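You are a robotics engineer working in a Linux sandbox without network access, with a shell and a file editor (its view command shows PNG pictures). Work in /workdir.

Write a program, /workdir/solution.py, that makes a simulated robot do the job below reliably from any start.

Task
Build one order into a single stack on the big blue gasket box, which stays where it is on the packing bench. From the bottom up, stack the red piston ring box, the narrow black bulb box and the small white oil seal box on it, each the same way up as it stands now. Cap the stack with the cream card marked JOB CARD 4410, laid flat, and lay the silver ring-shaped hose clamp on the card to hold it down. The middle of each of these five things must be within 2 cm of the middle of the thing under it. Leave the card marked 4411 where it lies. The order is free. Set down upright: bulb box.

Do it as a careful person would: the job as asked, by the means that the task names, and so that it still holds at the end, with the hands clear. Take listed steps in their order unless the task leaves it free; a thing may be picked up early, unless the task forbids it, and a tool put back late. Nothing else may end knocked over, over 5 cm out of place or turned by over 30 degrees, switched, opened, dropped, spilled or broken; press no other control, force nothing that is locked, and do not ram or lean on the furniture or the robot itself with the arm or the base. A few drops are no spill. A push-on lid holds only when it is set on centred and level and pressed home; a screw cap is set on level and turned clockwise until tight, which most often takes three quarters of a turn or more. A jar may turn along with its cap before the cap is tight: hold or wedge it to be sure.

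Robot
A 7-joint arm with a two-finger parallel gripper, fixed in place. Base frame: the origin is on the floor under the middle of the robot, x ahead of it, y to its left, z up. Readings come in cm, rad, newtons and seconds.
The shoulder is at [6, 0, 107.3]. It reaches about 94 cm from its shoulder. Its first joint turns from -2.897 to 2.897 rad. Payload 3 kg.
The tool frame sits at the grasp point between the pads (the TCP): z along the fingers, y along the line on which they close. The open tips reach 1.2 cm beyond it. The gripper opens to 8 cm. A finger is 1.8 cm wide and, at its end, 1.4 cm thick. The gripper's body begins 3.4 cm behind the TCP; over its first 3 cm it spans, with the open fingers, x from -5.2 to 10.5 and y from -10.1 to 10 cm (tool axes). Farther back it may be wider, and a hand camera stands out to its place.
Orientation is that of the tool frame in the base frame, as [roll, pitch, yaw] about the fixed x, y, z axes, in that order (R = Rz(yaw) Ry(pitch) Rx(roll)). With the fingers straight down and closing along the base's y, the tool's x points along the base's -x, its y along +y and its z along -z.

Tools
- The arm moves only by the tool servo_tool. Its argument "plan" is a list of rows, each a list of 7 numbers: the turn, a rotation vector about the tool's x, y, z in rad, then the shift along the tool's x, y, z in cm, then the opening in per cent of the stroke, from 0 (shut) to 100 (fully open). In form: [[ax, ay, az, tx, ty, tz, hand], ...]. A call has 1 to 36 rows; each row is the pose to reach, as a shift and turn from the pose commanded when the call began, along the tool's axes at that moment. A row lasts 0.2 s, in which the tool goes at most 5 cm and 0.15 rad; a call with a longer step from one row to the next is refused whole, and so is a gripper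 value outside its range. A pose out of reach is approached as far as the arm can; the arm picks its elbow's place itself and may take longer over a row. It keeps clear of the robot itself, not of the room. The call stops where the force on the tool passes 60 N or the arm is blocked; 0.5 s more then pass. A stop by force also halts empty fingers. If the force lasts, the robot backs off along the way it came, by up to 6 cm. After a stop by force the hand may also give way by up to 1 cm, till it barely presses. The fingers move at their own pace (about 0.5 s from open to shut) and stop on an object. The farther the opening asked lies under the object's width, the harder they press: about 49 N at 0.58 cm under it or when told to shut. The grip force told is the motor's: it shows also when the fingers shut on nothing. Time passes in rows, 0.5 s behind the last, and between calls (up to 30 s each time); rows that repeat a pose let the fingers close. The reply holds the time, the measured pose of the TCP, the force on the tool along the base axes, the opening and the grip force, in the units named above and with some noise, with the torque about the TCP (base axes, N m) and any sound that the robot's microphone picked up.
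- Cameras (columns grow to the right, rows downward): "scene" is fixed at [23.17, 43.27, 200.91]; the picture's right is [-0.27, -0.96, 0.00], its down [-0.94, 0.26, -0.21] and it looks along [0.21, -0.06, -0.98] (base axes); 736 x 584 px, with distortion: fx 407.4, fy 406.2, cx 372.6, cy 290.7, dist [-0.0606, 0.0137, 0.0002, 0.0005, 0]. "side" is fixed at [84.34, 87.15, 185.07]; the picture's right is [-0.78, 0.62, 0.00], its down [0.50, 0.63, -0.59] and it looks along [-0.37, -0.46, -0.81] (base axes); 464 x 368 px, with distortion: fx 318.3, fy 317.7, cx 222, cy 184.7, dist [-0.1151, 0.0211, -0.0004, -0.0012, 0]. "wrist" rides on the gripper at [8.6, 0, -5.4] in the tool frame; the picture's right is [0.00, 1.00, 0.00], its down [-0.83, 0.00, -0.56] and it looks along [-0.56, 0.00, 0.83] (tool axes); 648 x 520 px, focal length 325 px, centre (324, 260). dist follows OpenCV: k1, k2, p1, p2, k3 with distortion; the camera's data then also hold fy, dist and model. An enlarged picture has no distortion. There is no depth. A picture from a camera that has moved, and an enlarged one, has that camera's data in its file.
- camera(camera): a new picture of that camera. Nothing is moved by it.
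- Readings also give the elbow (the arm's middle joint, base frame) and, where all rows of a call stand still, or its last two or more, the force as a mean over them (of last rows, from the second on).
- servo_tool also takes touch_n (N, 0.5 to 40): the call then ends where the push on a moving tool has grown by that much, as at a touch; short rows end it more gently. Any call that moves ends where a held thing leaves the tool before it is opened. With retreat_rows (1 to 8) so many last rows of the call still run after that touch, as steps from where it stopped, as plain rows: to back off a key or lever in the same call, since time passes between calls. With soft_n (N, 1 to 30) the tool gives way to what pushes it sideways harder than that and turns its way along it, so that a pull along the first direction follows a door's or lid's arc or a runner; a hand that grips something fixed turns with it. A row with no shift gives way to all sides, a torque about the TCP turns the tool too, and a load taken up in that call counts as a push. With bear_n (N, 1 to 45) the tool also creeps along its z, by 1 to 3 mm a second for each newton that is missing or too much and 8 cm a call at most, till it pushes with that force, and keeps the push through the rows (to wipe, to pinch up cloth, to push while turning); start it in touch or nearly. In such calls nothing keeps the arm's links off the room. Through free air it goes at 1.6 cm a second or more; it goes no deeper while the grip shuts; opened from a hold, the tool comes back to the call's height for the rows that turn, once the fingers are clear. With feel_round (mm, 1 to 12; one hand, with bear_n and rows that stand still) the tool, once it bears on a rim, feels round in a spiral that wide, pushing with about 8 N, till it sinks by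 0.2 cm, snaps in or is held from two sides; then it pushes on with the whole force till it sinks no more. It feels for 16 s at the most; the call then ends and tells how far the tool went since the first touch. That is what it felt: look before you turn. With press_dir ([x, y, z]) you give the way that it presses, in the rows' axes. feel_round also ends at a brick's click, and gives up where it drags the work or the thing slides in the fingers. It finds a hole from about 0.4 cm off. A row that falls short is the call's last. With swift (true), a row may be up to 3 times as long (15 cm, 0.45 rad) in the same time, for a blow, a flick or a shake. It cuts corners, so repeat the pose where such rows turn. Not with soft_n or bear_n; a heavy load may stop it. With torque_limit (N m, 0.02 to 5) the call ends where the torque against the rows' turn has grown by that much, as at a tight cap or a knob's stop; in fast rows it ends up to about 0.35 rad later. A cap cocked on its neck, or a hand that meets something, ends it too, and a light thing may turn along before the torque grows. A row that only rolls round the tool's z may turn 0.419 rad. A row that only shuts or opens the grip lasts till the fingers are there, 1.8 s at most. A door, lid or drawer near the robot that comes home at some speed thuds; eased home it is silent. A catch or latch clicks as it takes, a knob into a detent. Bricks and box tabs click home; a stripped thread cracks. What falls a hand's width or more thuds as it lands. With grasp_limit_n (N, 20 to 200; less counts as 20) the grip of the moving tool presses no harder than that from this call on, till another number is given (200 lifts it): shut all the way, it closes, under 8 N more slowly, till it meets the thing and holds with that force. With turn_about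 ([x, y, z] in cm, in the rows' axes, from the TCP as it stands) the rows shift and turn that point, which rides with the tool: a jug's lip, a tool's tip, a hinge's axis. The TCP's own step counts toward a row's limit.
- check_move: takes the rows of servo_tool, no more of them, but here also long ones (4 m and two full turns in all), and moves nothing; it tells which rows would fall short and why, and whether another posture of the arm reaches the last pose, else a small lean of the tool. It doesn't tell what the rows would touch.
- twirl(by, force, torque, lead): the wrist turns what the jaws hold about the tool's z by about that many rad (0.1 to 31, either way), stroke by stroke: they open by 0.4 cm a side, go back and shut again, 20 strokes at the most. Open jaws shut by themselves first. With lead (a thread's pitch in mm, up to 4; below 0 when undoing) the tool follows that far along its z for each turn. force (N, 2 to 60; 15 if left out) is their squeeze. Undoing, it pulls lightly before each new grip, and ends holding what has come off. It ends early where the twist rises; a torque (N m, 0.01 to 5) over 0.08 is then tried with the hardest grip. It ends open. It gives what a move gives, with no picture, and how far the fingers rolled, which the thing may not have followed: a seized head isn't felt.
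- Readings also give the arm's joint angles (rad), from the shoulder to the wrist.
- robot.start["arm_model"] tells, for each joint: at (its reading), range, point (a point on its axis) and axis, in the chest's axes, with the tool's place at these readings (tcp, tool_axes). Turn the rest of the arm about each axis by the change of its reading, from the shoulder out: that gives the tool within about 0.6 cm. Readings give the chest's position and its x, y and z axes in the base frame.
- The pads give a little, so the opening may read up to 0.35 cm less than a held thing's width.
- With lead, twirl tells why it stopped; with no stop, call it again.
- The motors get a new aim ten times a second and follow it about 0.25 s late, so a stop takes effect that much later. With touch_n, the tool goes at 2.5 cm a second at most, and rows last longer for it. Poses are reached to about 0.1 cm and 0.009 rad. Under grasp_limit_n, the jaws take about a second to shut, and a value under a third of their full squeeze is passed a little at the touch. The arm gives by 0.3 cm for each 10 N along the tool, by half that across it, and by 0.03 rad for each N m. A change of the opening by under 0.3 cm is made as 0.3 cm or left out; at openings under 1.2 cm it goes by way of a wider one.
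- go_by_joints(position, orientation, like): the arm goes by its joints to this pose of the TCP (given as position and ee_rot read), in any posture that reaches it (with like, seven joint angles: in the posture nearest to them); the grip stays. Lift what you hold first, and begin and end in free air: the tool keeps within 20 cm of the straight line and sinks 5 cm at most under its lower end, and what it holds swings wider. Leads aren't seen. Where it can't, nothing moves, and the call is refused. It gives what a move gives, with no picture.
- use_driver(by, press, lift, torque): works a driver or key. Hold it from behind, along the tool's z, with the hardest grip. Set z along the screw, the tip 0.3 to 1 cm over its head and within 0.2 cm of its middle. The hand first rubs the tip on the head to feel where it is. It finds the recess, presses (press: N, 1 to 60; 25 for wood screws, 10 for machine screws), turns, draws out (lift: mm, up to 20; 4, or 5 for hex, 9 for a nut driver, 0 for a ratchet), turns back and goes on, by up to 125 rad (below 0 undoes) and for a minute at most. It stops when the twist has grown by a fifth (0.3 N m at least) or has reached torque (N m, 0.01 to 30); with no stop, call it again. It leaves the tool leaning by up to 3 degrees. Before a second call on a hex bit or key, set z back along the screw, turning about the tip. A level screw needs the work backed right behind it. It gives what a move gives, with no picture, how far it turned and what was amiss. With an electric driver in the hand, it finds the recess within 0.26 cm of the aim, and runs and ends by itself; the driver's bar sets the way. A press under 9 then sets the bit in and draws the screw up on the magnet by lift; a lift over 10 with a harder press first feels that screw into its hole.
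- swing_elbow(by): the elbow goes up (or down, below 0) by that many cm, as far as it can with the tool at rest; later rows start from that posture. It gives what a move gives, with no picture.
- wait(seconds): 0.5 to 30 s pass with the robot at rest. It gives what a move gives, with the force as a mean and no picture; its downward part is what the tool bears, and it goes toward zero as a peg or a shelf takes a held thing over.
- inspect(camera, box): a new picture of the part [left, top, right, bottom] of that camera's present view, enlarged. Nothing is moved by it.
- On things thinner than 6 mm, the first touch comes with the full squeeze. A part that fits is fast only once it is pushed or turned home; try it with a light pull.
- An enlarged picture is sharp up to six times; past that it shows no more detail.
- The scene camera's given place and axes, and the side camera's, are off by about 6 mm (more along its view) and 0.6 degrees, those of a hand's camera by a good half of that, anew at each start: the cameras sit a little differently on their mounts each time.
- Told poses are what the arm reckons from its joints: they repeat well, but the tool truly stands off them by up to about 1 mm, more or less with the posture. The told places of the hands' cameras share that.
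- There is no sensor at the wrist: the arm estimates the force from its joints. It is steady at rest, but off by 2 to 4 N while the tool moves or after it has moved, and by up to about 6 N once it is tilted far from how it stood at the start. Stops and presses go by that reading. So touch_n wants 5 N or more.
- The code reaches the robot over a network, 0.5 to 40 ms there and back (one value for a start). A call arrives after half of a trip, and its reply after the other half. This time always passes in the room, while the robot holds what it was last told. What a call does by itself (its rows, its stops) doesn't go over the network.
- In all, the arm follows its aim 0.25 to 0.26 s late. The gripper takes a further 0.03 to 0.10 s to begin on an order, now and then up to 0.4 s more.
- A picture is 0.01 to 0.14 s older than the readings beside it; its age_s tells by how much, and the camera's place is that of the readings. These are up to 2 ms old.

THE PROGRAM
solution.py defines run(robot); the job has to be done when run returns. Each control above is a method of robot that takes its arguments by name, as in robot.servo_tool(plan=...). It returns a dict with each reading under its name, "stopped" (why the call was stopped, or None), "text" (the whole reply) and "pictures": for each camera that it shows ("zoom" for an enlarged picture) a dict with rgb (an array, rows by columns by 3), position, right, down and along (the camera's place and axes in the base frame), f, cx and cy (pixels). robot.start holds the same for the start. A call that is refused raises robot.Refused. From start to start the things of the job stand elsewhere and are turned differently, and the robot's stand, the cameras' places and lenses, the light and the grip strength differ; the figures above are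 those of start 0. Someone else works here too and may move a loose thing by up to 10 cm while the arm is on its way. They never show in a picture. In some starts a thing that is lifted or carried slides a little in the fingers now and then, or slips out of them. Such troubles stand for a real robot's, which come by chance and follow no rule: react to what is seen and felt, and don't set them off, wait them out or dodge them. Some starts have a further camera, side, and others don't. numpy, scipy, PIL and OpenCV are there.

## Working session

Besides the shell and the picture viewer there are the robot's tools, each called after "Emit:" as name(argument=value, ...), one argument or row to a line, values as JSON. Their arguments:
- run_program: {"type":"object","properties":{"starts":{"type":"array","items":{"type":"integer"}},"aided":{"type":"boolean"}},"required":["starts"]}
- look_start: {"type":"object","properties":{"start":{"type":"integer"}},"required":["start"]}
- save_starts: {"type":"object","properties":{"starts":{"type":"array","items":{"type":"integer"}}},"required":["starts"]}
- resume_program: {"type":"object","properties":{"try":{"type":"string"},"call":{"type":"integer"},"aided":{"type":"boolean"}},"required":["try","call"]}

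Start 0 reads:
clock: 0.0
position: [36.93, 36.57, 115.99]
ee_rot: [-3.142, 0.0, -3.141]
force: [0.0, 0.0, 0.0]
ft_torque: [0.0, 0.0, 0.0]
width: 8.01
grasp_force: 0.2
joint angles: [0.86, -0.257, 0.007, 2.122, 0.002, 1.276, 0.866]
elbow: [5.9, 0.03, 140.01]
chest position: [0.0, 0.01, 107.3]
chest axes: [[1.0, 0.0003, 0.0], [-0.0003, 1.0, 0.0], [0.0, 0.0, 1.0]]
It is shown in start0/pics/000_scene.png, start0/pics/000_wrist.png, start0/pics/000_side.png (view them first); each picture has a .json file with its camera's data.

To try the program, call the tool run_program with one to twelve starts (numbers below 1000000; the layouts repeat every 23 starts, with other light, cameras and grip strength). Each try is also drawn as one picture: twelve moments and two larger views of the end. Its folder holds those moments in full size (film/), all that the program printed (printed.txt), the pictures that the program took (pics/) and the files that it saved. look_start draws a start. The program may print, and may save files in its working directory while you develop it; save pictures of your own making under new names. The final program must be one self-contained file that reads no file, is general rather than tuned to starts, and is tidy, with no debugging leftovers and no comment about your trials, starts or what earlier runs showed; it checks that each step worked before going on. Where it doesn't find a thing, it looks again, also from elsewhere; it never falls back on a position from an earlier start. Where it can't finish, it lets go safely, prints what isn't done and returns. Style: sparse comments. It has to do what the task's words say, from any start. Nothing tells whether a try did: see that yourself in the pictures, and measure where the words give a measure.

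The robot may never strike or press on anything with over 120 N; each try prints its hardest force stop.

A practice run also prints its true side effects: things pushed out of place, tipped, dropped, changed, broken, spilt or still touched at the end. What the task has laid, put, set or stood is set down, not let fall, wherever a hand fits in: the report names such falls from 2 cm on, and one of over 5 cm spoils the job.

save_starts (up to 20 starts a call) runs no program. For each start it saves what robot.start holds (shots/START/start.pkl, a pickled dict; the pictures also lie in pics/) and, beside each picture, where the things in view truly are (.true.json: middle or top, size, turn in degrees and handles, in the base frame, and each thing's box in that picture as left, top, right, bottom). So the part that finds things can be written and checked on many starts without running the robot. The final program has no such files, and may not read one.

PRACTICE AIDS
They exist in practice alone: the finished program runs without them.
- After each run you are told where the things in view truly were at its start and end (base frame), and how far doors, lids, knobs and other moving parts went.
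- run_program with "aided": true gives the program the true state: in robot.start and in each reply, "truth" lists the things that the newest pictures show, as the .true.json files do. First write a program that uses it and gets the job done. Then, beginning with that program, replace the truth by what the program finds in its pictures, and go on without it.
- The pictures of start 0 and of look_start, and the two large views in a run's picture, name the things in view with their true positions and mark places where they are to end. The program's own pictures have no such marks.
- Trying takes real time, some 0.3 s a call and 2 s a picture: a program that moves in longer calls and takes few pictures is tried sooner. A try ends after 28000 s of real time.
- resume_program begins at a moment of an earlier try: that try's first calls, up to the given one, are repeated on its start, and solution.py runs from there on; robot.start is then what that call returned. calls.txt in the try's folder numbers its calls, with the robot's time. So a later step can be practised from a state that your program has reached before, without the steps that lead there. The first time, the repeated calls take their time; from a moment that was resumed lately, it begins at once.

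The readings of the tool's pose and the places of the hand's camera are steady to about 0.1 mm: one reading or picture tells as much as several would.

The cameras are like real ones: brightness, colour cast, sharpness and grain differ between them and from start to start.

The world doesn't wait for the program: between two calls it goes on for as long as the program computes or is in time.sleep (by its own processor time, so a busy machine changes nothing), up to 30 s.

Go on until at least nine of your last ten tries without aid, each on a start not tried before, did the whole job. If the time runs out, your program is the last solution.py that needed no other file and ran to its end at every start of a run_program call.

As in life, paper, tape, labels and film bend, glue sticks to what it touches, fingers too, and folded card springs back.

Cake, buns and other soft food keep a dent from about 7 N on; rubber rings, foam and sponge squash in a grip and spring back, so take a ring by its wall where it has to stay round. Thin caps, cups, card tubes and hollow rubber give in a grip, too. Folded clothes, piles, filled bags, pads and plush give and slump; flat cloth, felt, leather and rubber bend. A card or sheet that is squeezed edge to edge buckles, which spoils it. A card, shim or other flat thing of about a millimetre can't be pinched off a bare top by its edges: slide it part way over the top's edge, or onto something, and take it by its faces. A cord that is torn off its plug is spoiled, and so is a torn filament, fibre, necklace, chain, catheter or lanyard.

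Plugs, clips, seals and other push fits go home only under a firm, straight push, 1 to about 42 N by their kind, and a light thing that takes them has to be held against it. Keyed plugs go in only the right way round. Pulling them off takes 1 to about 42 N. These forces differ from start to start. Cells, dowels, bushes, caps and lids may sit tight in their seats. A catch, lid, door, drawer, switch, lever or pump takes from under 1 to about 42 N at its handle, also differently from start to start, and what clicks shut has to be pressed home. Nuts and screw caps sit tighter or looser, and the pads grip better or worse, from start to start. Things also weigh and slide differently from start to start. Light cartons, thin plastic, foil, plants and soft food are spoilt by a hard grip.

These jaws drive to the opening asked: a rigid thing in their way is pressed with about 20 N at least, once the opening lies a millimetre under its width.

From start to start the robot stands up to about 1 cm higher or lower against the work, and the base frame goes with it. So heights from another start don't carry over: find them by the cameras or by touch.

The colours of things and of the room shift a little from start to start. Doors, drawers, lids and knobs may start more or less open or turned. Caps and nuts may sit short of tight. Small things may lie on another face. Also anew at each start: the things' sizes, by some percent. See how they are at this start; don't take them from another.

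```bash
cd /workdir; ls -laR . | head -50; cat start0/pics/*.json; nproc; free -g; python3 -c "import cv2, scipy, numpy, sys; print(cv2.__version__, scipy.__version__, numpy.__version__, sys.version)"
```

```text
.:
total 16
drwxr-xr-x  4 agent agent 4096 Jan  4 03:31 .
drwxr-xr-x 22 root  root  4096 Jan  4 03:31 ..
drwxr-xr-x  2 agent agent 4096 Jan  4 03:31 pics
drwxr-xr-x  3 agent agent 4096 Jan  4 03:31 start0

./pics:
total 8
drwxr-xr-x 2 agent agent 4096 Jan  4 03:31 .
drwxr-xr-x 4 agent agent 4096 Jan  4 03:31 ..

./start0:
total 12
drwxr-xr-x 3 agent agent 4096 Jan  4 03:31 .
drwxr-xr-x 4 agent agent 4096 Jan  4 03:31 ..
drwxr-xr-x 2 agent agent 4096 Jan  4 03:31 pics

./start0/pics:
total 1444
drwxr-xr-x 2 agent agent   4096 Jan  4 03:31 .
drwxr-xr-x 3 agent agent   4096 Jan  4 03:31 ..
-rw-r--r-- 1 agent agent    273 Jan  1  1970 000_scene.json
-rw-r--r-- 1 agent agent 660260 Jan  1  1970 000_scene.png
-rw-r--r-- 1 agent agent    273 Jan  1  1970 000_side.json
-rw-r--r-- 1 agent agent 290321 Jan  1  1970 000_side.png
-rw-r--r-- 1 agent agent    192 Jan  1  1970 000_wrist.json
-rw-r--r-- 1 agent agent 503258 Jan  1  1970 000_wrist.png
{"position": [23.17, 43.27, 200.91], "right": [-0.2662, -0.9639, 0.0], "down": [-0.9415, 0.26, -0.2145], "along": [0.2068, -0.0571, -0.9767], "f": 407.4, "cx": 372.6, "cy": 290.7, "fy": 406.2, "dist": [-0.0606, 0.0137, 0.0002, 0.0005, 0], "model": "radial", "age_s": 0.042}{"position": [84.34, 87.15, 185.07], "right": [-0.7846, 0.62, 0.0], "down": [0.4997, 0.6324, -0.5919], "along": [-0.3669, -0.4644, -0.806], "f": 318.3, "cx": 222.0, "cy": 184.7, "fy": 317.7, "dist": [-0.1151, 0.0211, -0.0004, -0.0012, 0], "model": "radial", "age_s": 0.016}{"position": [28.33, 36.41, 121.4], "right": [0.0001, 1.0, -0.0015], "down": [0.8269, 0.0008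, 0.5624], "along": [0.5624, -0.0013, -0.8269], "f": 325.2, "cx": 324.0, "cy": 260.0, "age_s": 0.03}2
               total        used        free      shared  buff/cache   available
Mem:               3           0           3           0           0           3
Swap:              0           0           0
4.12.0 1.16.1 2.3.5 3.13.15 (main, Aug  5 2026, 12:25:43) [GCC 15.3.0]
```

View /workdir/start0/pics/000_scene.png

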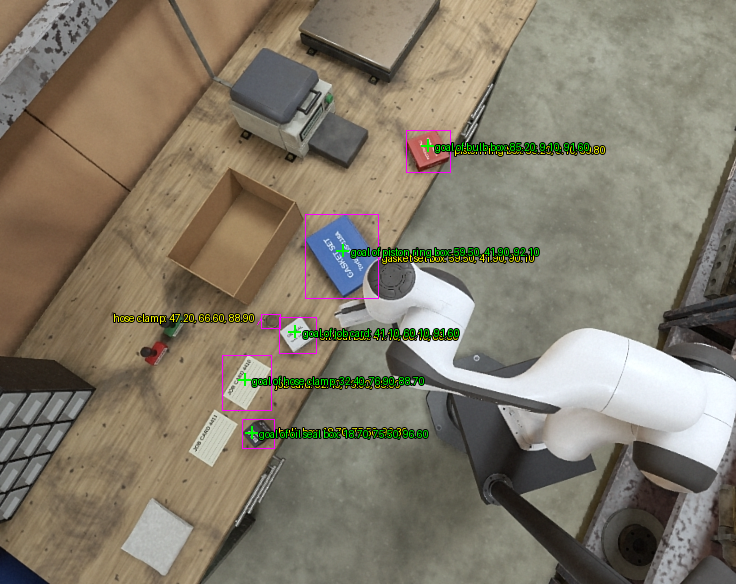

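View /workdir/start0/pics/000_wrist.png

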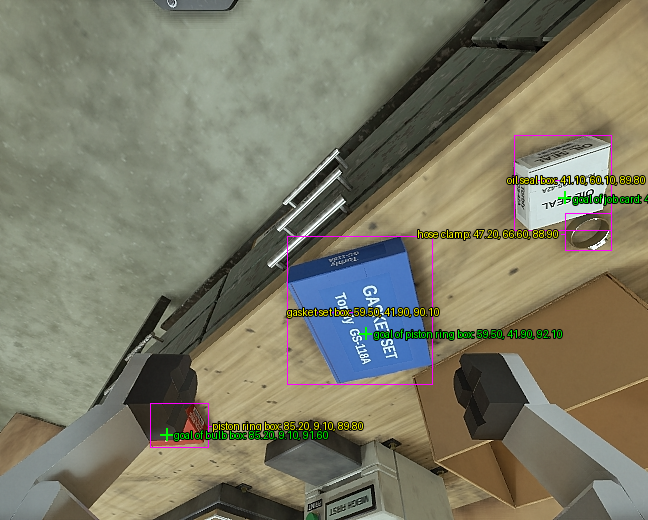

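View /workdir/start0/pics/000_side.png

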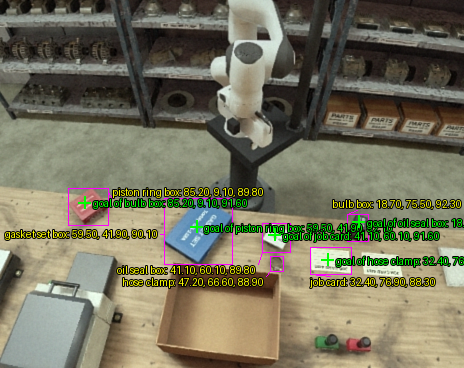

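Emit:
save_starts(
  starts=[0,1,2,3,4,5,6,7,8,9,10,11,12,13,14,15,16,17,18,19],
)

```text
shots/0: start.pkl, pics/000_scene.true.json, pics/000_wrist.true.json, pics/000_side.true.json
shots/1: start.pkl, pics/000_scene.true.json, pics/000_wrist.true.json, pics/000_side.true.json
shots/2: start.pkl, pics/000_scene.true.json, pics/000_wrist.true.json, pics/000_side.true.json
shots/3: start.pkl, pics/000_scene.true.json, pics/000_wrist.true.json, pics/000_side.true.json
shots/4: start.pkl, pics/000_scene.true.json, pics/000_wrist.true.json, pics/000_side.true.json
shots/5: start.pkl, pics/000_scene.true.json, pics/000_wrist.true.json, pics/000_side.true.json
shots/6: start.pkl, pics/000_scene.true.json, pics/000_wrist.true.json, pics/000_side.true.json
shots/7: start.pkl, pics/000_scene.true.json, pics/000_wrist.true.json, pics/000_side.true.json
shots/8: start.pkl, pics/000_scene.true.json, pics/000_wrist.true.json, pics/000_side.true.json
shots/9: start.pkl, pics/000_scene.true.json, pics/000_wrist.true.json, pics/000_side.true.json
shots/10: start.pkl, pics/000_scene.true.json, pics/000_wrist.true.json, pics/000_side.true.json
shots/11: start.pkl, pics/000_scene.true.json, pics/000_wrist.true.json, pics/000_side.true.json
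shots/12: start.pkl, pics/000_scene.true.json, pics/000_wrist.true.json, pics/000_side.true.json
shots/13: start.pkl, pics/000_scene.true.json, pics/000_wrist.true.json, pics/000_side.true.json
shots/14: start.pkl, pics/000_scene.true.json, pics/000_wrist.true.json, pics/000_side.true.json
shots/15: start.pkl, pics/000_scene.true.json, pics/000_wrist.true.json, pics/000_side.true.json
shots/16: start.pkl, pics/000_scene.true.json, pics/000_wrist.true.json, pics/000_side.true.json
shots/17: start.pkl, pics/000_scene.true.json, pics/000_wrist.true.json, pics/000_side.true.json
shots/18: start.pkl, pics/000_scene.true.json, pics/000_wrist.true.json, pics/000_side.true.json
shots/19: start.pkl, pics/000_scene.true.json, pics/000_wrist.true.json, pics/000_side.true.json
```

```bash
cd /workdir; ls -R shots/0; cat shots/0/pics/000_scene.true.json; echo; python3 -c "
import pickle
d=pickle.load(open('shots/0/start.pkl','rb'))
for k,v in d.items():
    if k=='pictures':
        for c,p in v.items(): print(c,{a:(b if a!='rgb' else b.shape) for a,b in p.items()})
    else: print(k,':',v)
"
```

```text
shots/0:
pics
start.pkl

shots/0/pics:
000_scene.json
000_scene.png
000_scene.true.json
000_side.json
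000_side.png
000_side.true.json
000_wrist.json
000_wrist.png
000_wrist.true.json
{"time_s": 0.0, "things": [{"name": "piston ring box", "centre": [85.2, 9.1, 89.8], "size": [10.0, 10.0, 3.0], "yaw": 6.0, "tilt": 0, "foot_top_z": [88.3, 91.3], "box": [406, 130, 450, 172]}, {"name": "gasket set box", "centre": [59.5, 41.9, 90.1], "size": [20.0, 14.0, 3.5], "yaw": 18.0, "tilt": 0, "foot_top_z": [88.3, 91.8], "box": [305, 214, 378, 298]}, {"name": "bulb box", "centre": [18.7, 75.5, 92.3], "size": [5.0, 4.0, 8.0], "yaw": 28.0, "tilt": 0, "foot_top_z": [88.3, 96.3], "box": [242, 419, 274, 448]}, {"name": "oil seal box", "centre": [41.1, 60.1, 89.8], "size": [7.0, 7.0, 3.0], "yaw": -69.0, "tilt": 0, "foot_top_z": [88.3, 91.3], "box": [279, 317, 316, 353]}, {"name": "job card", "centre": [32.4, 76.9, 88.3], "size": [12.7, 7.6, 0.1], "yaw": -45.0, "tilt": 0, "foot_top_z": [88.3, 88.4], "box": [222, 355, 271, 410]}, {"name": "hose clamp", "centre": [47.2, 66.6, 88.9], "size": [4.7, 3.9, 1.2], "yaw": 48.0, "tilt": 0, "foot_top_z": [88.3, 89.5], "box": [261, 314, 280, 328]}]}
stopped : None
text : clock: 0.0
position: [36.93, 36.57, 115.99]
ee_rot: [-3.142, 0.0, -3.141]
force: [0.0, 0.0, 0.0]
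ft_torque: [0.0, 0.0, 0.0]
width: 8.01
grasp_force: 0.2
joint angles: [0.86, -0.257, 0.007, 2.122, 0.002, 1.276, 0.866]
elbow: [5.9, 0.03, 140.01]
chest position: [0.0, 0.01, 107.3]
chest axes: [[1.0, 0.0003, 0.0], [-0.0003, 1.0, 0.0], [0.0, 0.0, 1.0]]
clock : 0.0
position : [36.93, 36.57, 115.99]
ee_rot : [-3.142, 0.0, -3.141]
force : [0.0, 0.0, 0.0]
ft_torque : [0.0, 0.0, 0.0]
width : 8.01
grasp_force : 0.2
joint angles : [0.86, -0.257, 0.007, 2.122, 0.002, 1.276, 0.866]
elbow : [5.9, 0.03, 140.01]
chest position : [0.0, 0.01, 107.3]
chest axes : [[1.0, 0.0003, 0.0], [-0.0003, 1.0, 0.0], [0.0, 0.0, 1.0]]
scene {'position': array([ 23.17,  43.27, 200.91]), 'right': array([-0.2662, -0.9639,  0.    ]), 'down': array([-0.9415,  0.26  , -0.2145]), 'along': array([ 0.2068, -0.0571, -0.9767]), 'f': 407.4, 'cx': 372.6, 'cy': 290.7, 'fy': 406.2, 'dist': array([-0.0606,  0.0137,  0.0002,  0.0005,  0.    ]), 'model': 'radial', 'age_s': 0.042, 'rgb': (584, 736, 3)}
wrist {'position': array([ 28.33,  36.41, 121.4 ]), 'right': array([ 1.0e-04,  1.0e+00, -1.5e-03]), 'down': array([8.269e-01, 8.000e-04, 5.624e-01]), 'along': array([ 0.5624, -0.0013, -0.8269]), 'f': 325.2, 'cx': 324.0, 'cy': 260.0, 'age_s': 0.03, 'rgb': (520, 648, 3)}
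side {'position': array([ 84.34,  87.15, 185.07]), 'right': array([-0.7846,  0.62  ,  0.    ]), 'down': array([ 0.4997,  0.6324, -0.5919]), 'along': array([-0.3669, -0.4644, -0.806 ]), 'f': 318.3, 'cx': 222.0, 'cy': 184.7, 'fy': 317.7, 'dist': array([-0.1151,  0.0211, -0.0004, -0.0012,  0.    ]), 'model': 'radial', 'age_s': 0.016, 'rgb': (368, 464, 3)}
arm_model : {'at': [0.86045, -0.25656, 0.00681, 2.12215, 0.00175, 1.27636, 0.86638], 'range': [[-2.86234, 2.86234], [-1.72788, 1.72788], [-2.86234, 2.86234], [0.10472, 3.03687], [-2.86234, 2.86234], [-0.57596, 3.12414], [-3.64774, 2.07694]], 'point': [[6.0, 0.0, 0.0], [6.0, 0.0, 0.0], [0.77, -6.08, 30.57], [5.93, 0.01, 32.66], [31.26, 29.85, 29.39], [31.26, 29.85, 29.39], [36.96, 36.55, 18.69]], 'axis': [[0.0, 0.0, 1.0], [-0.7582, 0.652, 0.0], [-0.1654, -0.1923, 0.9673], [-0.7625, 0.647, -0.0017], [0.6195, 0.7292, -0.2906], [-0.7621, 0.6474, -0.0001], [-0.0002, -0.0004, -1.0]], 'slides': [False, False, False, False, False, False, False], 'tcp': [36.96, 36.55, 8.69], 'tool_axes': [[-1.0, -0.0003, 0.0002], [-0.0003, 1.0, -0.0004], [-0.0002, -0.0004, -1.0]]}
```

Emit:
save_starts(
  starts=[20,21,22,23,24,25,26,27,28,29,30,31,32,33,34,35,36,37,38,39],
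)

```text
shots/20: start.pkl, pics/000_scene.true.json, pics/000_wrist.true.json, pics/000_side.true.json
shots/21: start.pkl, pics/000_scene.true.json, pics/000_wrist.true.json, pics/000_side.true.json
shots/22: start.pkl, pics/000_scene.true.json, pics/000_wrist.true.json, pics/000_side.true.json
shots/23: start.pkl, pics/000_scene.true.json, pics/000_wrist.true.json, pics/000_side.true.json
shots/24: start.pkl, pics/000_scene.true.json, pics/000_wrist.true.json, pics/000_side.true.json
shots/25: start.pkl, pics/000_scene.true.json, pics/000_wrist.true.json, pics/000_side.true.json
shots/26: start.pkl, pics/000_scene.true.json, pics/000_wrist.true.json, pics/000_side.true.json
shots/27: start.pkl, pics/000_scene.true.json, pics/000_wrist.true.json, pics/000_side.true.json
shots/28: start.pkl, pics/000_scene.true.json, pics/000_wrist.true.json, pics/000_side.true.json
shots/29: start.pkl, pics/000_scene.true.json, pics/000_wrist.true.json, pics/000_side.true.json
shots/30: start.pkl, pics/000_scene.true.json, pics/000_wrist.true.json, pics/000_side.true.json
shots/31: start.pkl, pics/000_scene.true.json, pics/000_wrist.true.json, pics/000_side.true.json
shots/32: start.pkl, pics/000_scene.true.json, pics/000_wrist.true.json, pics/000_side.true.json
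shots/33: start.pkl, pics/000_scene.true.json, pics/000_wrist.true.json, pics/000_side.true.json
shots/34: start.pkl, pics/000_scene.true.json, pics/000_wrist.true.json, pics/000_side.true.json
shots/35: start.pkl, pics/000_scene.true.json, pics/000_wrist.true.json, pics/000_side.true.json
shots/36: start.pkl, pics/000_scene.true.json, pics/000_wrist.true.json, pics/000_side.true.json
shots/37: start.pkl, pics/000_scene.true.json, pics/000_wrist.true.json, pics/000_side.true.json
shots/38: start.pkl, pics/000_scene.true.json, pics/000_wrist.true.json, pics/000_side.true.json
shots/39: start.pkl, pics/000_scene.true.json, pics/000_wrist.true.json, pics/000_side.true.json
```

```bash
cd /workdir; python3 -c "
import pickle,json
for s in range(40):
    d=pickle.load(open(f'shots/{s}/start.pkl','rb'))
    t=json.load(open(f'shots/{s}/pics/000_scene.true.json'))['things']
    print(s,d['position'],d['ee_rot'],list(d['pictures']),d['pictures']['scene']['position'],d['pictures']['scene']['rgb'].shape, round(d['pictures']['scene']['f']))
    for x in t: print('    ',x['name'],x['centre'],x['size'],x['yaw'],x['tilt'],x['foot_top_z'])
"
```

```text
0 [36.93, 36.57, 115.99] [-3.142, 0.0, -3.141] ['scene', 'wrist', 'side'] [ 23.17  43.27 200.91] (584, 736, 3) 407
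     piston ring box [85.2, 9.1, 89.8] [10.0, 10.0, 3.0] 6.0 0 [88.3, 91.3]
     gasket set box [59.5, 41.9, 90.1] [20.0, 14.0, 3.5] 18.0 0 [88.3, 91.8]
     bulb box [18.7, 75.5, 92.3] [5.0, 4.0, 8.0] 28.0 0 [88.3, 96.3]
     oil seal box [41.1, 60.1, 89.8] [7.0, 7.0, 3.0] -69.0 0 [88.3, 91.3]
     job card [32.4, 76.9, 88.3] [12.7, 7.6, 0.1] -45.0 0 [88.3, 88.4]
     hose clamp [47.2, 66.6, 88.9] [4.7, 3.9, 1.2] 48.0 0 [88.3, 89.5]
1 [9.88, 36.27, 114.5] [-3.141, 0.0, -3.142] ['scene', 'wrist', 'side'] [ 30.9   29.37 192.18] (584, 736, 3) 672
     piston ring box [66.0, 23.3, 88.7] [10.0, 10.0, 3.0] -102.0 0 [87.2, 90.2]
     gasket set box [58.2, 40.4, 89.0] [20.0, 14.0, 3.5] 48.0 0 [87.2, 90.7]
     bulb box [53.7, 58.5, 91.2] [5.0, 4.0, 8.0] 34.0 0 [87.2, 95.2]
     oil seal box [47.1, 49.7, 88.7] [7.0, 7.0, 3.0] 123.0 0 [87.2, 90.2]
     job card [30.8, 73.9, 87.3] [12.7, 7.6, 0.1] -48.0 0 [87.2, 87.3]
     hose clamp [35.4, 81.3, 87.8] [4.7, 3.9, 1.2] 176.0 0 [87.2, 88.5]
2 [16.93, 44.22, 116.57] [-3.141, 0.0, -3.141] ['scene', 'wrist', 'side'] [ 54.68  15.97 195.5 ] (584, 736, 3) 474
     piston ring box [81.9, 20.8, 90.1] [10.0, 10.0, 3.0] -56.0 0 [88.6, 91.6]
     gasket set box [60.1, 40.1, 90.4] [20.0, 14.0, 3.5] 7.0 0 [88.6, 92.1]
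     bulb box [21.3, 69.2, 92.6] [5.0, 4.0, 8.0] -168.0 0 [88.6, 96.6]
     oil seal box [49.7, 62.2, 90.1] [7.0, 7.0, 3.0] 107.0 0 [88.6, 91.6]
     job card [28.9, 76.4, 88.7] [12.7, 7.6, 0.1] -42.0 0 [88.6, 88.7]
     hose clamp [38.1, 70.6, 89.2] [4.7, 3.9, 1.2] -44.0 0 [88.6, 89.8]
3 [37.51, -5.84, 116.56] [3.142, 0.0, 3.141] ['scene', 'wrist', 'side'] [ 33.97  47.06 197.54] (584, 736, 3) 492
     piston ring box [86.0, 5.5, 89.8] [10.0, 10.0, 3.0] -75.0 0 [88.3, 91.3]
     gasket set box [70.5, 24.8, 90.0] [20.0, 14.0, 3.5] 132.0 0 [88.3, 91.8]
     bulb box [34.8, 44.8, 92.3] [5.0, 4.0, 8.0] 177.0 0 [88.3, 96.3]
     oil seal box [53.7, 38.5, 89.8] [7.0, 7.0, 3.0] -144.0 0 [88.3, 91.3]
     job card [36.7, 62.6, 88.3] [12.7, 7.6, 0.1] -47.0 0 [88.3, 88.3]
     hose clamp [39.1, 51.2, 88.9] [4.7, 3.9, 1.2] 63.0 0 [88.3, 89.5]
4 [40.13, -0.59, 120.06] [-3.141, 0.0, -3.14] ['scene', 'wrist', 'side'] [ 29.02  24.41 195.1 ] (584, 736, 3) 456
     piston ring box [75.3, 4.9, 90.1] [10.0, 10.0, 3.0] 91.0 0 [88.6, 91.6]
     gasket set box [68.0, 26.4, 90.4] [20.0, 14.0, 3.5] 132.0 0 [88.6, 92.1]
     bulb box [38.5, 50.0, 92.6] [5.0, 4.0, 8.0] -33.0 0 [88.6, 96.6]
     oil seal box [49.7, 44.0, 90.1] [7.0, 7.0, 3.0] 61.0 0 [88.6, 91.6]
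     job card [33.7, 61.4, 88.7] [12.7, 7.6, 0.1] -48.0 0 [88.6, 88.7]
     hose clamp [24.7, 51.0, 89.2] [4.7, 3.9, 1.2] 10.0 0 [88.6, 89.8]
5 [27.95, 41.99, 120.67] [-3.142, 0.0, 3.142] ['scene', 'wrist', 'side'] [ 23.38  44.98 198.99] (584, 736, 3) 400
     piston ring box [79.9, 13.9, 88.8] [10.0, 10.0, 3.0] 84.0 0 [87.3, 90.3]
     gasket set box [61.5, 41.1, 89.0] [20.0, 14.0, 3.5] -84.0 0 [87.3, 90.8]
     bulb box [12.5, 73.7, 91.3] [5.0, 4.0, 8.0] 110.0 0 [87.3, 95.3]
     oil seal box [44.0, 59.6, 88.8] [7.0, 7.0, 3.0] -50.0 0 [87.3, 90.3]
     job card [27.1, 75.6, 87.3] [12.7, 7.6, 0.1] -42.0 0 [87.3, 87.3]
     hose clamp [36.4, 78.6, 87.9] [4.7, 3.9, 1.2] -85.0 0 [87.3, 88.5]
6 [14.71, 34.83, 112.85] [3.142, 0.0, 3.141] ['scene', 'wrist', 'side'] [ 36.2   52.84 193.93] (584, 736, 3) 563
     piston ring box [57.9, 21.5, 89.2] [10.0, 10.0, 3.0] 47.0 0 [87.7, 90.7]
     gasket set box [46.0, 38.5, 89.4] [20.0, 14.0, 3.5] -62.0 0 [87.7, 91.2]
     bulb box [6.9, 71.9, 91.7] [5.0, 4.0, 8.0] 44.0 0 [87.7, 95.7]
     oil seal box [30.2, 52.5, 89.2] [7.0, 7.0, 3.0] -96.0 0 [87.7, 90.7]
     job card [18.1, 71.5, 87.7] [12.7, 7.6, 0.1] -42.0 0 [87.7, 87.7]
     hose clamp [35.5, 60.9, 88.3] [4.7, 3.9, 1.2] -2.0 0 [87.7, 88.9]
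7 [35.95, 15.73, 119.46] [-3.141, 0.0, -3.141] ['scene', 'wrist', 'side'] [ 60.68  48.49 196.86] (584, 736, 3) 532
     piston ring box [84.3, 36.8, 89.0] [10.0, 10.0, 3.0] 111.0 0 [87.5, 90.5]
     gasket set box [58.1, 36.5, 89.2] [20.0, 14.0, 3.5] -135.0 0 [87.5, 91.0]
     bulb box [29.5, 71.0, 91.5] [5.0, 4.0, 8.0] -149.0 0 [87.5, 95.5]
     oil seal box [43.6, 51.6, 89.0] [7.0, 7.0, 3.0] -79.0 0 [87.5, 90.5]
     job card [35.4, 74.8, 87.5] [12.7, 7.6, 0.1] -48.0 0 [87.5, 87.5]
     hose clamp [50.3, 67.6, 88.1] [4.7, 3.9, 1.2] -20.0 0 [87.5, 88.7]
8 [46.1, 24.47, 115.12] [-3.141, 0.002, -3.14] ['scene', 'wrist', 'side'] [ 57.59  35.56 192.61] (584, 736, 3) 688
     piston ring box [75.5, 10.3, 88.6] [10.0, 10.0, 3.0] -174.0 0 [87.1, 90.1]
     gasket set box [61.0, 23.8, 88.8] [20.0, 14.0, 3.5] -117.0 0 [87.1, 90.6]
     bulb box [50.9, 45.4, 91.1] [5.0, 4.0, 8.0] 140.0 0 [87.1, 95.1]
     oil seal box [29.9, 49.6, 88.6] [7.0, 7.0, 3.0] 71.0 0 [87.1, 90.1]
     job card [36.1, 61.1, 87.1] [12.7, 7.6, 0.1] -51.0 0 [87.1, 87.1]
     hose clamp [41.1, 46.4, 87.7] [4.7, 3.9, 1.2] 160.0 0 [87.1, 88.3]
     shipping box [74.0, 49.4, 93.6] [30.0, 22.0, 13.0] -51.0 0 [87.1, 100.1]
9 [29.31, 38.64, 113.63] [-3.14, 0.0, -3.141] ['scene', 'wrist', 'side'] [ 54.73  24.4  200.13] (584, 736, 3) 435
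     piston ring box [81.7, 15.6, 90.5] [10.0, 10.0, 3.0] -167.0 0 [89.0, 92.0]
     gasket set box [56.7, 41.4, 90.7] [20.0, 14.0, 3.5] 11.0 0 [89.0, 92.5]
     bulb box [42.4, 75.5, 93.0] [5.0, 4.0, 8.0] 92.0 0 [89.0, 97.0]
     oil seal box [36.8, 54.0, 90.5] [7.0, 7.0, 3.0] 27.0 0 [89.0, 92.0]
     job card [27.1, 75.3, 89.0] [12.7, 7.6, 0.1] -41.0 0 [89.0, 89.0]
     hose clamp [17.3, 68.8, 89.6] [4.7, 3.9, 1.2] -118.0 0 [89.0, 90.2]
10 [39.18, 19.48, 112.0] [-3.14, -0.002, 3.14] ['scene', 'wrist', 'side'] [ 26.05  46.46 193.32] (584, 736, 3) 471
     piston ring box [87.0, 36.7, 88.9] [10.0, 10.0, 3.0] -93.0 0 [87.4, 90.4]
     gasket set box [63.0, 40.5, 89.2] [20.0, 14.0, 3.5] -125.0 0 [87.4, 90.9]
     bulb box [41.8, 51.2, 91.4] [5.0, 4.0, 8.0] -97.0 0 [87.4, 95.4]
     oil seal box [54.0, 53.5, 88.9] [7.0, 7.0, 3.0] -41.0 0 [87.4, 90.4]
     job card [39.3, 70.4, 87.4] [12.7, 7.6, 0.1] -46.0 0 [87.4, 87.5]
     hose clamp [29.7, 69.4, 88.0] [4.7, 3.9, 1.2] -79.0 0 [87.4, 88.6]
11 [40.6, 26.54, 120.83] [3.141, 0.0, -3.141] ['scene', 'wrist', 'side'] [ 24.89  32.1  199.23] (584, 736, 3) 514
     piston ring box [82.2, 6.8, 89.3] [10.0, 10.0, 3.0] -97.0 0 [87.8, 90.8]
     gasket set box [53.6, 33.9, 89.5] [20.0, 14.0, 3.5] 78.0 0 [87.8, 91.3]
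     bulb box [47.8, 52.9, 91.8] [5.0, 4.0, 8.0] 97.0 0 [87.8, 95.8]
     oil seal box [36.2, 46.6, 89.3] [7.0, 7.0, 3.0] 85.0 0 [87.8, 90.8]
     job card [30.1, 68.2, 87.8] [12.7, 7.6, 0.1] -49.0 0 [87.8, 87.8]
     hose clamp [27.2, 61.8, 88.4] [4.7, 3.9, 1.2] -57.0 0 [87.8, 89.0]
12 [9.48, 37.57, 112.33] [-3.14, 0.0, 3.141] ['scene', 'wrist', 'side'] [ 45.    47.13 199.07] (584, 736, 3) 501
     piston ring box [80.7, 21.3, 88.6] [10.0, 10.0, 3.0] -15.0 0 [87.1, 90.1]
     gasket set box [57.5, 34.6, 88.8] [20.0, 14.0, 3.5] -137.0 0 [87.1, 90.6]
     bulb box [44.3, 55.0, 91.1] [5.0, 4.0, 8.0] 11.0 0 [87.1, 95.1]
     oil seal box [36.4, 47.0, 88.6] [7.0, 7.0, 3.0] 165.0 0 [87.1, 90.1]
     job card [24.2, 72.1, 87.1] [12.7, 7.6, 0.1] -41.0 0 [87.1, 87.1]
     hose clamp [32.1, 62.8, 87.7] [4.7, 3.9, 1.2] 86.0 0 [87.1, 88.3]
13 [43.0, 20.57, 117.82] [3.141, 0.0, -3.141] ['scene', 'wrist', 'side'] [ 23.85  40.13 201.88] (584, 736, 3) 484
     piston ring box [79.1, 11.9, 89.4] [10.0, 10.0, 3.0] 36.0 0 [87.9, 90.9]
     gasket set box [52.3, 30.3, 89.6] [20.0, 14.0, 3.5] -38.0 0 [87.9, 91.4]
     bulb box [22.6, 65.9, 91.9] [5.0, 4.0, 8.0] 142.0 0 [87.9, 95.9]
     oil seal box [32.8, 49.0, 89.4] [7.0, 7.0, 3.0] -163.0 0 [87.9, 90.9]
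     job card [17.3, 74.3, 87.9] [12.7, 7.6, 0.1] -43.0 0 [87.9, 87.9]
     hose clamp [29.4, 71.9, 88.5] [4.7, 3.9, 1.2] 149.0 0 [87.9, 89.1]
14 [52.08, 6.75, 120.74] [-3.141, 0.0, 3.14] ['scene', 'wrist', 'side'] [ 16.19  42.62 198.94] (584, 736, 3) 535
     piston ring box [85.9, 18.8, 89.0] [10.0, 10.0, 3.0] -164.0 0 [87.5, 90.5]
     gasket set box [64.2, 45.4, 89.2] [20.0, 14.0, 3.5] 131.0 0 [87.5, 91.0]
     bulb box [35.5, 71.1, 91.5] [5.0, 4.0, 8.0] 138.0 0 [87.5, 95.5]
     oil seal box [37.5, 84.6, 89.0] [7.0, 7.0, 3.0] 138.0 0 [87.5, 90.5]
     job card [22.0, 83.3, 87.5] [12.7, 7.6, 0.1] -38.0 0 [87.5, 87.5]
     hose clamp [49.2, 68.4, 88.1] [4.7, 3.9, 1.2] -9.0 0 [87.5, 88.7]
15 [45.08, 19.24, 112.09] [3.142, 0.0, -3.142] ['scene', 'wrist', 'side'] [ 70.89  27.28 202.42] (584, 736, 3) 481
     piston ring box [92.9, 17.8, 89.3] [10.0, 10.0, 3.0] -57.0 0 [87.8, 90.8]
     gasket set box [59.0, 40.0, 89.6] [20.0, 14.0, 3.5] -96.0 0 [87.8, 91.3]
     bulb box [38.8, 67.3, 91.8] [5.0, 4.0, 8.0] -57.0 0 [87.8, 95.8]
     oil seal box [37.6, 54.5, 89.3] [7.0, 7.0, 3.0] -141.0 0 [87.8, 90.8]
     job card [26.3, 74.4, 87.9] [12.7, 7.6, 0.1] -43.0 0 [87.8, 87.9]
     hose clamp [46.4, 64.1, 88.4] [4.7, 3.9, 1.2] 135.0 0 [87.8, 89.1]
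16 [45.63, 0.55, 115.94] [3.141, 0.0, -3.141] ['scene', 'wrist', 'side'] [  9.15  37.56 196.22] (584, 736, 3) 616
     piston ring box [85.4, 28.4, 89.1] [10.0, 10.0, 3.0] 51.0 0 [87.6, 90.6]
     gasket set box [65.1, 33.0, 89.4] [20.0, 14.0, 3.5] -120.0 0 [87.6, 91.1]
     bulb box [26.6, 70.7, 91.6] [5.0, 4.0, 8.0] -44.0 0 [87.6, 95.6]
     oil seal box [41.9, 61.3, 89.1] [7.0, 7.0, 3.0] -21.0 0 [87.6, 90.6]
     job card [27.9, 79.2, 87.6] [12.7, 7.6, 0.1] -43.0 0 [87.6, 87.7]
     hose clamp [21.2, 75.6, 88.2] [4.7, 3.9, 1.2] 5.0 0 [87.6, 88.8]
17 [48.1, 26.05, 118.56] [3.141, 0.0, 3.14] ['scene', 'wrist', 'side'] [ 80.98  -9.94 195.78] (584, 736, 3) 608
     piston ring box [66.3, -46.1, 90.2] [10.0, 10.0, 3.0] 152.0 0 [88.7, 91.7]
     gasket set box [67.7, -27.0, 90.5] [20.0, 14.0, 3.5] -157.0 0 [88.7, 92.2]
     bulb box [74.5, 18.8, 92.7] [5.0, 4.0, 8.0] 66.0 0 [88.7, 96.7]
     oil seal box [56.3, 11.5, 90.2] [7.0, 7.0, 3.0] 39.0 0 [88.7, 91.7]
     job card [63.9, 30.2, 88.8] [12.7, 7.6, 0.1] -83.0 0 [88.7, 88.8]
     hose clamp [55.8, 0.4, 89.3] [4.7, 3.9, 1.2] -59.0 0 [88.7, 89.9]
     job card [61.9, 47.1, 88.8] [12.7, 7.6, 0.1] -83.0 0 [88.7, 88.8]
18 [12.82, 50.92, 112.44] [-3.142, 0.0, -3.14] ['scene', 'wrist', 'side'] [ 58.91   4.27 194.06] (584, 736, 3) 507
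     piston ring box [85.0, 10.1, 89.2] [10.0, 10.0, 3.0] 159.0 0 [87.7, 90.7]
     gasket set box [61.8, 28.3, 89.4] [20.0, 14.0, 3.5] -81.0 0 [87.7, 91.2]
     bulb box [32.2, 56.2, 91.7] [5.0, 4.0, 8.0] 54.0 0 [87.7, 95.7]
     oil seal box [41.2, 39.6, 89.2] [7.0, 7.0, 3.0] 171.0 0 [87.7, 90.7]
     job card [34.2, 64.2, 87.7] [12.7, 7.6, 0.1] -45.0 0 [87.7, 87.7]
     hose clamp [53.8, 53.3, 88.3] [4.7, 3.9, 1.2] 14.0 0 [87.7, 88.9]
     job card [22.2, 76.3, 87.7] [12.7, 7.6, 0.1] -45.0 0 [87.7, 87.7]
19 [27.56, 39.94, 115.38] [-3.142, 0.0, -3.141] ['scene', 'wrist', 'side'] [ 54.54  39.5  193.5 ] (584, 736, 3) 568
     piston ring box [69.7, 16.9, 90.0] [10.0, 10.0, 3.0] 84.0 0 [88.5, 91.5]
     gasket set box [49.2, 29.2, 90.2] [20.0, 14.0, 3.5] -81.0 0 [88.5, 92.0]
     bulb box [31.6, 67.5, 92.5] [5.0, 4.0, 8.0] 5.0 0 [88.5, 96.5]
     oil seal box [30.1, 40.2, 90.0] [7.0, 7.0, 3.0] 114.0 0 [88.5, 91.5]
     job card [24.2, 62.5, 88.5] [12.7, 7.6, 0.1] -45.0 0 [88.5, 88.5]
     hose clamp [34.1, 57.8, 89.1] [4.7, 3.9, 1.2] -19.0 0 [88.5, 89.7]
     shipping box [63.1, 54.5, 95.0] [30.0, 22.0, 13.0] -45.0 0 [88.5, 101.5]
20 [42.89, 28.73, 111.77] [-3.141, 0.0, -3.14] ['scene', 'wrist', 'side'] [ 40.14  70.01 197.66] (584, 736, 3) 494
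     piston ring box [78.2, 10.1, 88.9] [10.0, 10.0, 3.0] -84.0 0 [87.4, 90.4]
     gasket set box [59.2, 31.9, 89.2] [20.0, 14.0, 3.5] 121.0 0 [87.4, 90.9]
     bulb box [24.0, 65.4, 91.4] [5.0, 4.0, 8.0] -138.0 0 [87.4, 95.4]
     oil seal box [29.4, 53.4, 88.9] [7.0, 7.0, 3.0] -68.0 0 [87.4, 90.4]
     job card [19.9, 75.0, 87.4] [12.7, 7.6, 0.1] -47.0 0 [87.4, 87.5]
     hose clamp [31.8, 63.7, 88.0] [4.7, 3.9, 1.2] -109.0 0 [87.4, 88.6]Traceback (most recent call last):
  File "<string>", line 7, in <module>
    for x in t: print('    ',x['name'],x['centre'],x['size'],x['yaw'],x['tilt'],x['foot_top_z'])
                                                   ~^^^^^^^^
KeyError: 'size'
```

```bash
cd /workdir; python3 -c "
import pickle,json
for s in range(21,28):
    d=pickle.load(open(f'shots/{s}/start.pkl','rb'))
    t=json.load(open(f'shots/{s}/pics/000_scene.true.json'))['things']
    print(s,d['position'],d['ee_rot'],list(d['pictures']),d['pictures']['scene']['position'],d['pictures']['scene']['rgb'].shape, round(d['pictures']['scene']['f']))
    for x in t: print('    ',x)
"
mkdir -p v; python3 -c "
import cv2,numpy as np
for k in range(4):
    ims=[cv2.imread(f'shots/{s}/pics/000_scene.png') for s in range(k*6,k*6+6)]
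    for i,im in enumerate(ims): cv2.putText(im,str(k*6+i),(10,30),0,1,(0,255,255),2)
    cv2.imwrite(f'v/scene{k}.png',np.vstack([np.hstack(ims[:3]),np.hstack(ims[3:])]))
"
```

```text
21 [49.11, 6.47, 117.63] [-3.141, -0.002, -3.142] ['scene', 'wrist', 'side'] [ 56.76  66.44 228.59] (584, 736, 3) 732
     {'name': 'piston ring box', 'centre': [76.3, 1.2, 90.5], 'size': [10.0, 10.0, 3.0], 'yaw': 138.0, 'tilt': 0, 'foot_top_z': [89.0, 92.0], 'box': [171, 219, 240, 285]}
     {'name': 'gasket set box', 'centre': [52.9, 23.7, 90.7], 'size': [20.0, 14.0, 3.5], 'yaw': 118.0, 'tilt': 0, 'foot_top_z': [89.0, 92.5], 'box': [282, 267, 403, 389]}
     {'name': 'bulb box', 'centre': [30.7, 45.7, 93.0], 'size': [5.0, 4.0, 8.0], 'yaw': 118.0, 'tilt': 0, 'foot_top_z': [89.0, 97.0], 'box': [465, 384, 504, 426]}
     {'name': 'oil seal box', 'centre': [37.1, 34.6, 90.5], 'size': [7.0, 7.0, 3.0], 'yaw': 60.0, 'tilt': 0, 'foot_top_z': [89.0, 92.0], 'box': [413, 338, 457, 384]}
     {'name': 'job card', 'centre': [26.9, 64.5, 89.0], 'size': [12.7, 7.6, 0.1], 'yaw': -48.0, 'tilt': 0, 'foot_top_z': [89.0, 89.0], 'box': [490, 465, 570, 540]}
     {'name': 'hose clamp', 'centre': [42.8, 47.7, 89.6], 'size': [4.7, 3.9, 1.2], 'yaw': -175.0, 'tilt': 0, 'foot_top_z': [89.0, 90.2], 'box': [411, 423, 437, 447]}
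22 [41.28, 2.79, 118.42] [-3.142, 0.0, 3.14] ['scene', 'wrist', 'side'] [ 52.02  35.5  195.89] (584, 736, 3) 575
     {'name': 'piston ring box', 'centre': [81.1, 22.1, 89.2], 'size': [10.0, 10.0, 3.0], 'yaw': -122.0, 'tilt': 0, 'foot_top_z': [87.7, 90.7], 'box': [182, 379, 258, 454]}
     {'name': 'gasket set box', 'centre': [67.5, 32.5, 89.4], 'size': [20.0, 14.0, 3.5], 'yaw': -122.0, 'tilt': 0, 'foot_top_z': [87.7, 91.2], 'box': [251, 321, 367, 455]}
     {'name': 'bulb box', 'centre': [38.6, 42.5, 91.7], 'size': [5.0, 4.0, 8.0], 'yaw': -83.0, 'tilt': 0, 'foot_top_z': [87.7, 95.7], 'box': [426, 267, 466, 302]}
     {'name': 'oil seal box', 'centre': [55.4, 47.0, 89.2], 'size': [7.0, 7.0, 3.0], 'yaw': -59.0, 'tilt': 0, 'foot_top_z': [87.7, 90.7], 'box': [393, 355, 434, 397]}
     {'name': 'job card', 'centre': [31.4, 66.5, 87.7], 'size': [12.7, 7.6, 0.1], 'yaw': -41.0, 'tilt': 0, 'foot_top_z': [87.7, 87.7], 'box': [533, 298, 609, 355]}
     {'name': 'hose clamp', 'centre': [38.5, 70.3, 88.3], 'size': [4.7, 3.9, 1.2], 'yaw': -52.0, 'tilt': 0, 'foot_top_z': [87.7, 88.9], 'box': [555, 359, 582, 381]}
23 [41.6, 1.28, 116.71] [3.14, 0.002, 3.14] ['scene', 'wrist', 'side'] [ 36.53  39.25 205.69] (584, 736, 3) 405
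     {'name': 'piston ring box', 'centre': [85.2, 9.1, 89.8], 'size': [10.0, 10.0, 3.0], 'yaw': 6.0, 'tilt': 0, 'foot_top_z': [88.3, 91.3], 'box': [407, 126, 452, 171]}
     {'name': 'gasket set box', 'centre': [59.5, 41.9, 90.1], 'size': [20.0, 14.0, 3.5], 'yaw': 18.0, 'tilt': 0, 'foot_top_z': [88.3, 91.8], 'box': [305, 216, 385, 301]}
     {'name': 'bulb box', 'centre': [18.7, 75.5, 92.3], 'size': [5.0, 4.0, 8.0], 'yaw': 28.0, 'tilt': 0, 'foot_top_z': [88.3, 96.3], 'box': [248, 417, 278, 448]}
     {'name': 'oil seal box', 'centre': [41.1, 60.1, 89.8], 'size': [7.0, 7.0, 3.0], 'yaw': -69.0, 'tilt': 0, 'foot_top_z': [88.3, 91.3], 'box': [282, 321, 317, 355]}
     {'name': 'job card', 'centre': [32.4, 76.9, 88.3], 'size': [12.7, 7.6, 0.1], 'yaw': -45.0, 'tilt': 0, 'foot_top_z': [88.3, 88.4], 'box': [228, 357, 274, 409]}
     {'name': 'hose clamp', 'centre': [47.2, 66.6, 88.9], 'size': [4.7, 3.9, 1.2], 'yaw': 48.0, 'tilt': 0, 'foot_top_z': [88.3, 89.5], 'box': [264, 317, 282, 330]}
24 [14.27, 43.95, 120.01] [-3.141, 0.0, -3.141] ['scene', 'wrist', 'side'] [ 48.51  76.63 185.27] (584, 736, 3) 507
     {'name': 'piston ring box', 'centre': [66.0, 23.3, 88.7], 'size': [10.0, 10.0, 3.0], 'yaw': -102.0, 'tilt': 0, 'foot_top_z': [87.2, 90.2], 'box': [216, 223, 269, 271]}
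     {'name': 'gasket set box', 'centre': [58.2, 40.4, 89.0], 'size': [20.0, 14.0, 3.5], 'yaw': 48.0, 'tilt': 0, 'foot_top_z': [87.2, 90.7], 'box': [234, 255, 346, 373]}
     {'name': 'bulb box', 'centre': [53.7, 58.5, 91.2], 'size': [5.0, 4.0, 8.0], 'yaw': 34.0, 'tilt': 0, 'foot_top_z': [87.2, 95.2], 'box': [309, 372, 346, 412]}
     {'name': 'oil seal box', 'centre': [47.1, 49.7, 88.7], 'size': [7.0, 7.0, 3.0], 'yaw': 123.0, 'tilt': 0, 'foot_top_z': [87.2, 90.2], 'box': [329, 320, 379, 370]}
     {'name': 'job card', 'centre': [30.8, 73.9, 87.3], 'size': [12.7, 7.6, 0.1], 'yaw': -48.0, 'tilt': 0, 'foot_top_z': [87.2, 87.3], 'box': [427, 414, 506, 488]}
     {'name': 'hose clamp', 'centre': [35.4, 81.3, 87.8], 'size': [4.7, 3.9, 1.2], 'yaw': 176.0, 'tilt': 0, 'foot_top_z': [87.2, 88.5], 'box': [439, 485, 467, 509]}
25 [30.53, 32.87, 113.56] [3.142, 0.0, 3.14] ['scene', 'wrist', 'side'] [ 57.82  37.96 198.57] (584, 736, 3) 497
     {'name': 'piston ring box', 'centre': [81.9, 20.8, 90.1], 'size': [10.0, 10.0, 3.0], 'yaw': -56.0, 'tilt': 0, 'foot_top_z': [88.6, 91.6], 'box': [244, 426, 309, 492]}
     {'name': 'gasket set box', 'centre': [60.1, 40.1, 90.4], 'size': [20.0, 14.0, 3.5], 'yaw': 7.0, 'tilt': 0, 'foot_top_z': [88.6, 92.1], 'box': [348, 322, 415, 418]}
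     {'name': 'bulb box', 'centre': [21.3, 69.2, 92.6], 'size': [5.0, 4.0, 8.0], 'yaw': -168.0, 'tilt': 0, 'foot_top_z': [88.6, 96.6], 'box': [520, 196, 552, 229]}
     {'name': 'oil seal box', 'centre': [49.6, 62.2, 90.1], 'size': [7.0, 7.0, 3.0], 'yaw': 107.0, 'tilt': 0, 'foot_top_z': [88.6, 91.6], 'box': [469, 317, 509, 354]}
     {'name': 'job card', 'centre': [28.8, 76.4, 88.7], 'size': [12.7, 7.6, 0.1], 'yaw': -42.0, 'tilt': 0, 'foot_top_z': [88.6, 88.7], 'box': [527, 224, 589, 285]}
     {'name': 'hose clamp', 'centre': [38.1, 70.6, 89.2], 'size': [4.7, 3.9, 1.2], 'yaw': -44.0, 'tilt': 0, 'foot_top_z': [88.6, 89.8], 'box': [520, 280, 541, 301]}
26 [42.0, -7.18, 111.85] [3.142, 0.0, 3.141] ['scene', 'wrist', 'side'] [ 79.69  37.92 195.12] (584, 736, 3) 634
     {'name': 'piston ring box', 'centre': [86.0, 5.6, 89.8], 'size': [10.0, 10.0, 3.0], 'yaw': -75.0, 'tilt': 0, 'foot_top_z': [88.3, 91.3], 'box': [130, 412, 214, 490]}
     {'name': 'gasket set box', 'centre': [70.5, 24.8, 90.0], 'size': [20.0, 14.0, 3.5], 'yaw': 132.0, 'tilt': 0, 'foot_top_z': [88.3, 91.8], 'box': [255, 371, 393, 484]}
     {'name': 'bulb box', 'centre': [34.8, 44.8, 92.3], 'size': [5.0, 4.0, 8.0], 'yaw': 177.0, 'tilt': 0, 'foot_top_z': [88.3, 96.3], 'box': [508, 276, 551, 326]}
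     {'name': 'oil seal box', 'centre': [53.7, 38.5, 89.8], 'size': [7.0, 7.0, 3.0], 'yaw': -144.0, 'tilt': 0, 'foot_top_z': [88.3, 91.3], 'box': [421, 356, 469, 405]}
     {'name': 'job card', 'centre': [36.7, 62.6, 88.3], 'size': [12.7, 7.6, 0.1], 'yaw': -47.0, 'tilt': 0, 'foot_top_z': [88.3, 88.3], 'box': [569, 337, 652, 396]}
     {'name': 'hose clamp', 'centre': [39.1, 51.2, 88.9], 'size': [4.7, 3.9, 1.2], 'yaw': 63.0, 'tilt': 0, 'foot_top_z': [88.3, 89.5], 'box': [534, 332, 562, 358]}
27 [37.74, 29.13, 120.15] [-3.141, 0.0, 3.141] ['scene', 'wrist', 'side'] [ 36.28  41.37 194.77] (584, 736, 3) 500
     {'name': 'piston ring box', 'centre': [75.3, 4.9, 90.1], 'size': [10.0, 10.0, 3.0], 'yaw': 91.0, 'tilt': 0, 'foot_top_z': [88.6, 91.6], 'box': [207, 166, 263, 219]}
     {'name': 'gasket set box', 'centre': [68.0, 26.4, 90.4], 'size': [20.0, 14.0, 3.5], 'yaw': 132.0, 'tilt': 0, 'foot_top_z': [88.6, 92.1], 'box': [191, 233, 295, 347]}
     {'name': 'bulb box', 'centre': [38.5, 50.0, 92.6], 'size': [5.0, 4.0, 8.0], 'yaw': -33.0, 'tilt': 0, 'foot_top_z': [88.6, 96.6], 'box': [339, 413, 372, 447]}
     {'name': 'oil seal box', 'centre': [49.7, 43.9, 90.1], 'size': [7.0, 7.0, 3.0], 'yaw': 61.0, 'tilt': 0, 'foot_top_z': [88.6, 91.6], 'box': [284, 364, 332, 413]}
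     {'name': 'job card', 'centre': [33.7, 61.4, 88.7], 'size': [12.7, 7.6, 0.1], 'yaw': -48.0, 'tilt': 0, 'foot_top_z': [88.6, 88.7], 'box': [337, 452, 401, 527]}
     {'name': 'hose clamp', 'centre': [24.7, 50.9, 89.2], 'size': [4.7, 3.9, 1.2], 'yaw': 10.0, 'tilt': 0, 'foot_top_z': [88.6, 89.9], 'box': [410, 435, 434, 456]}
```

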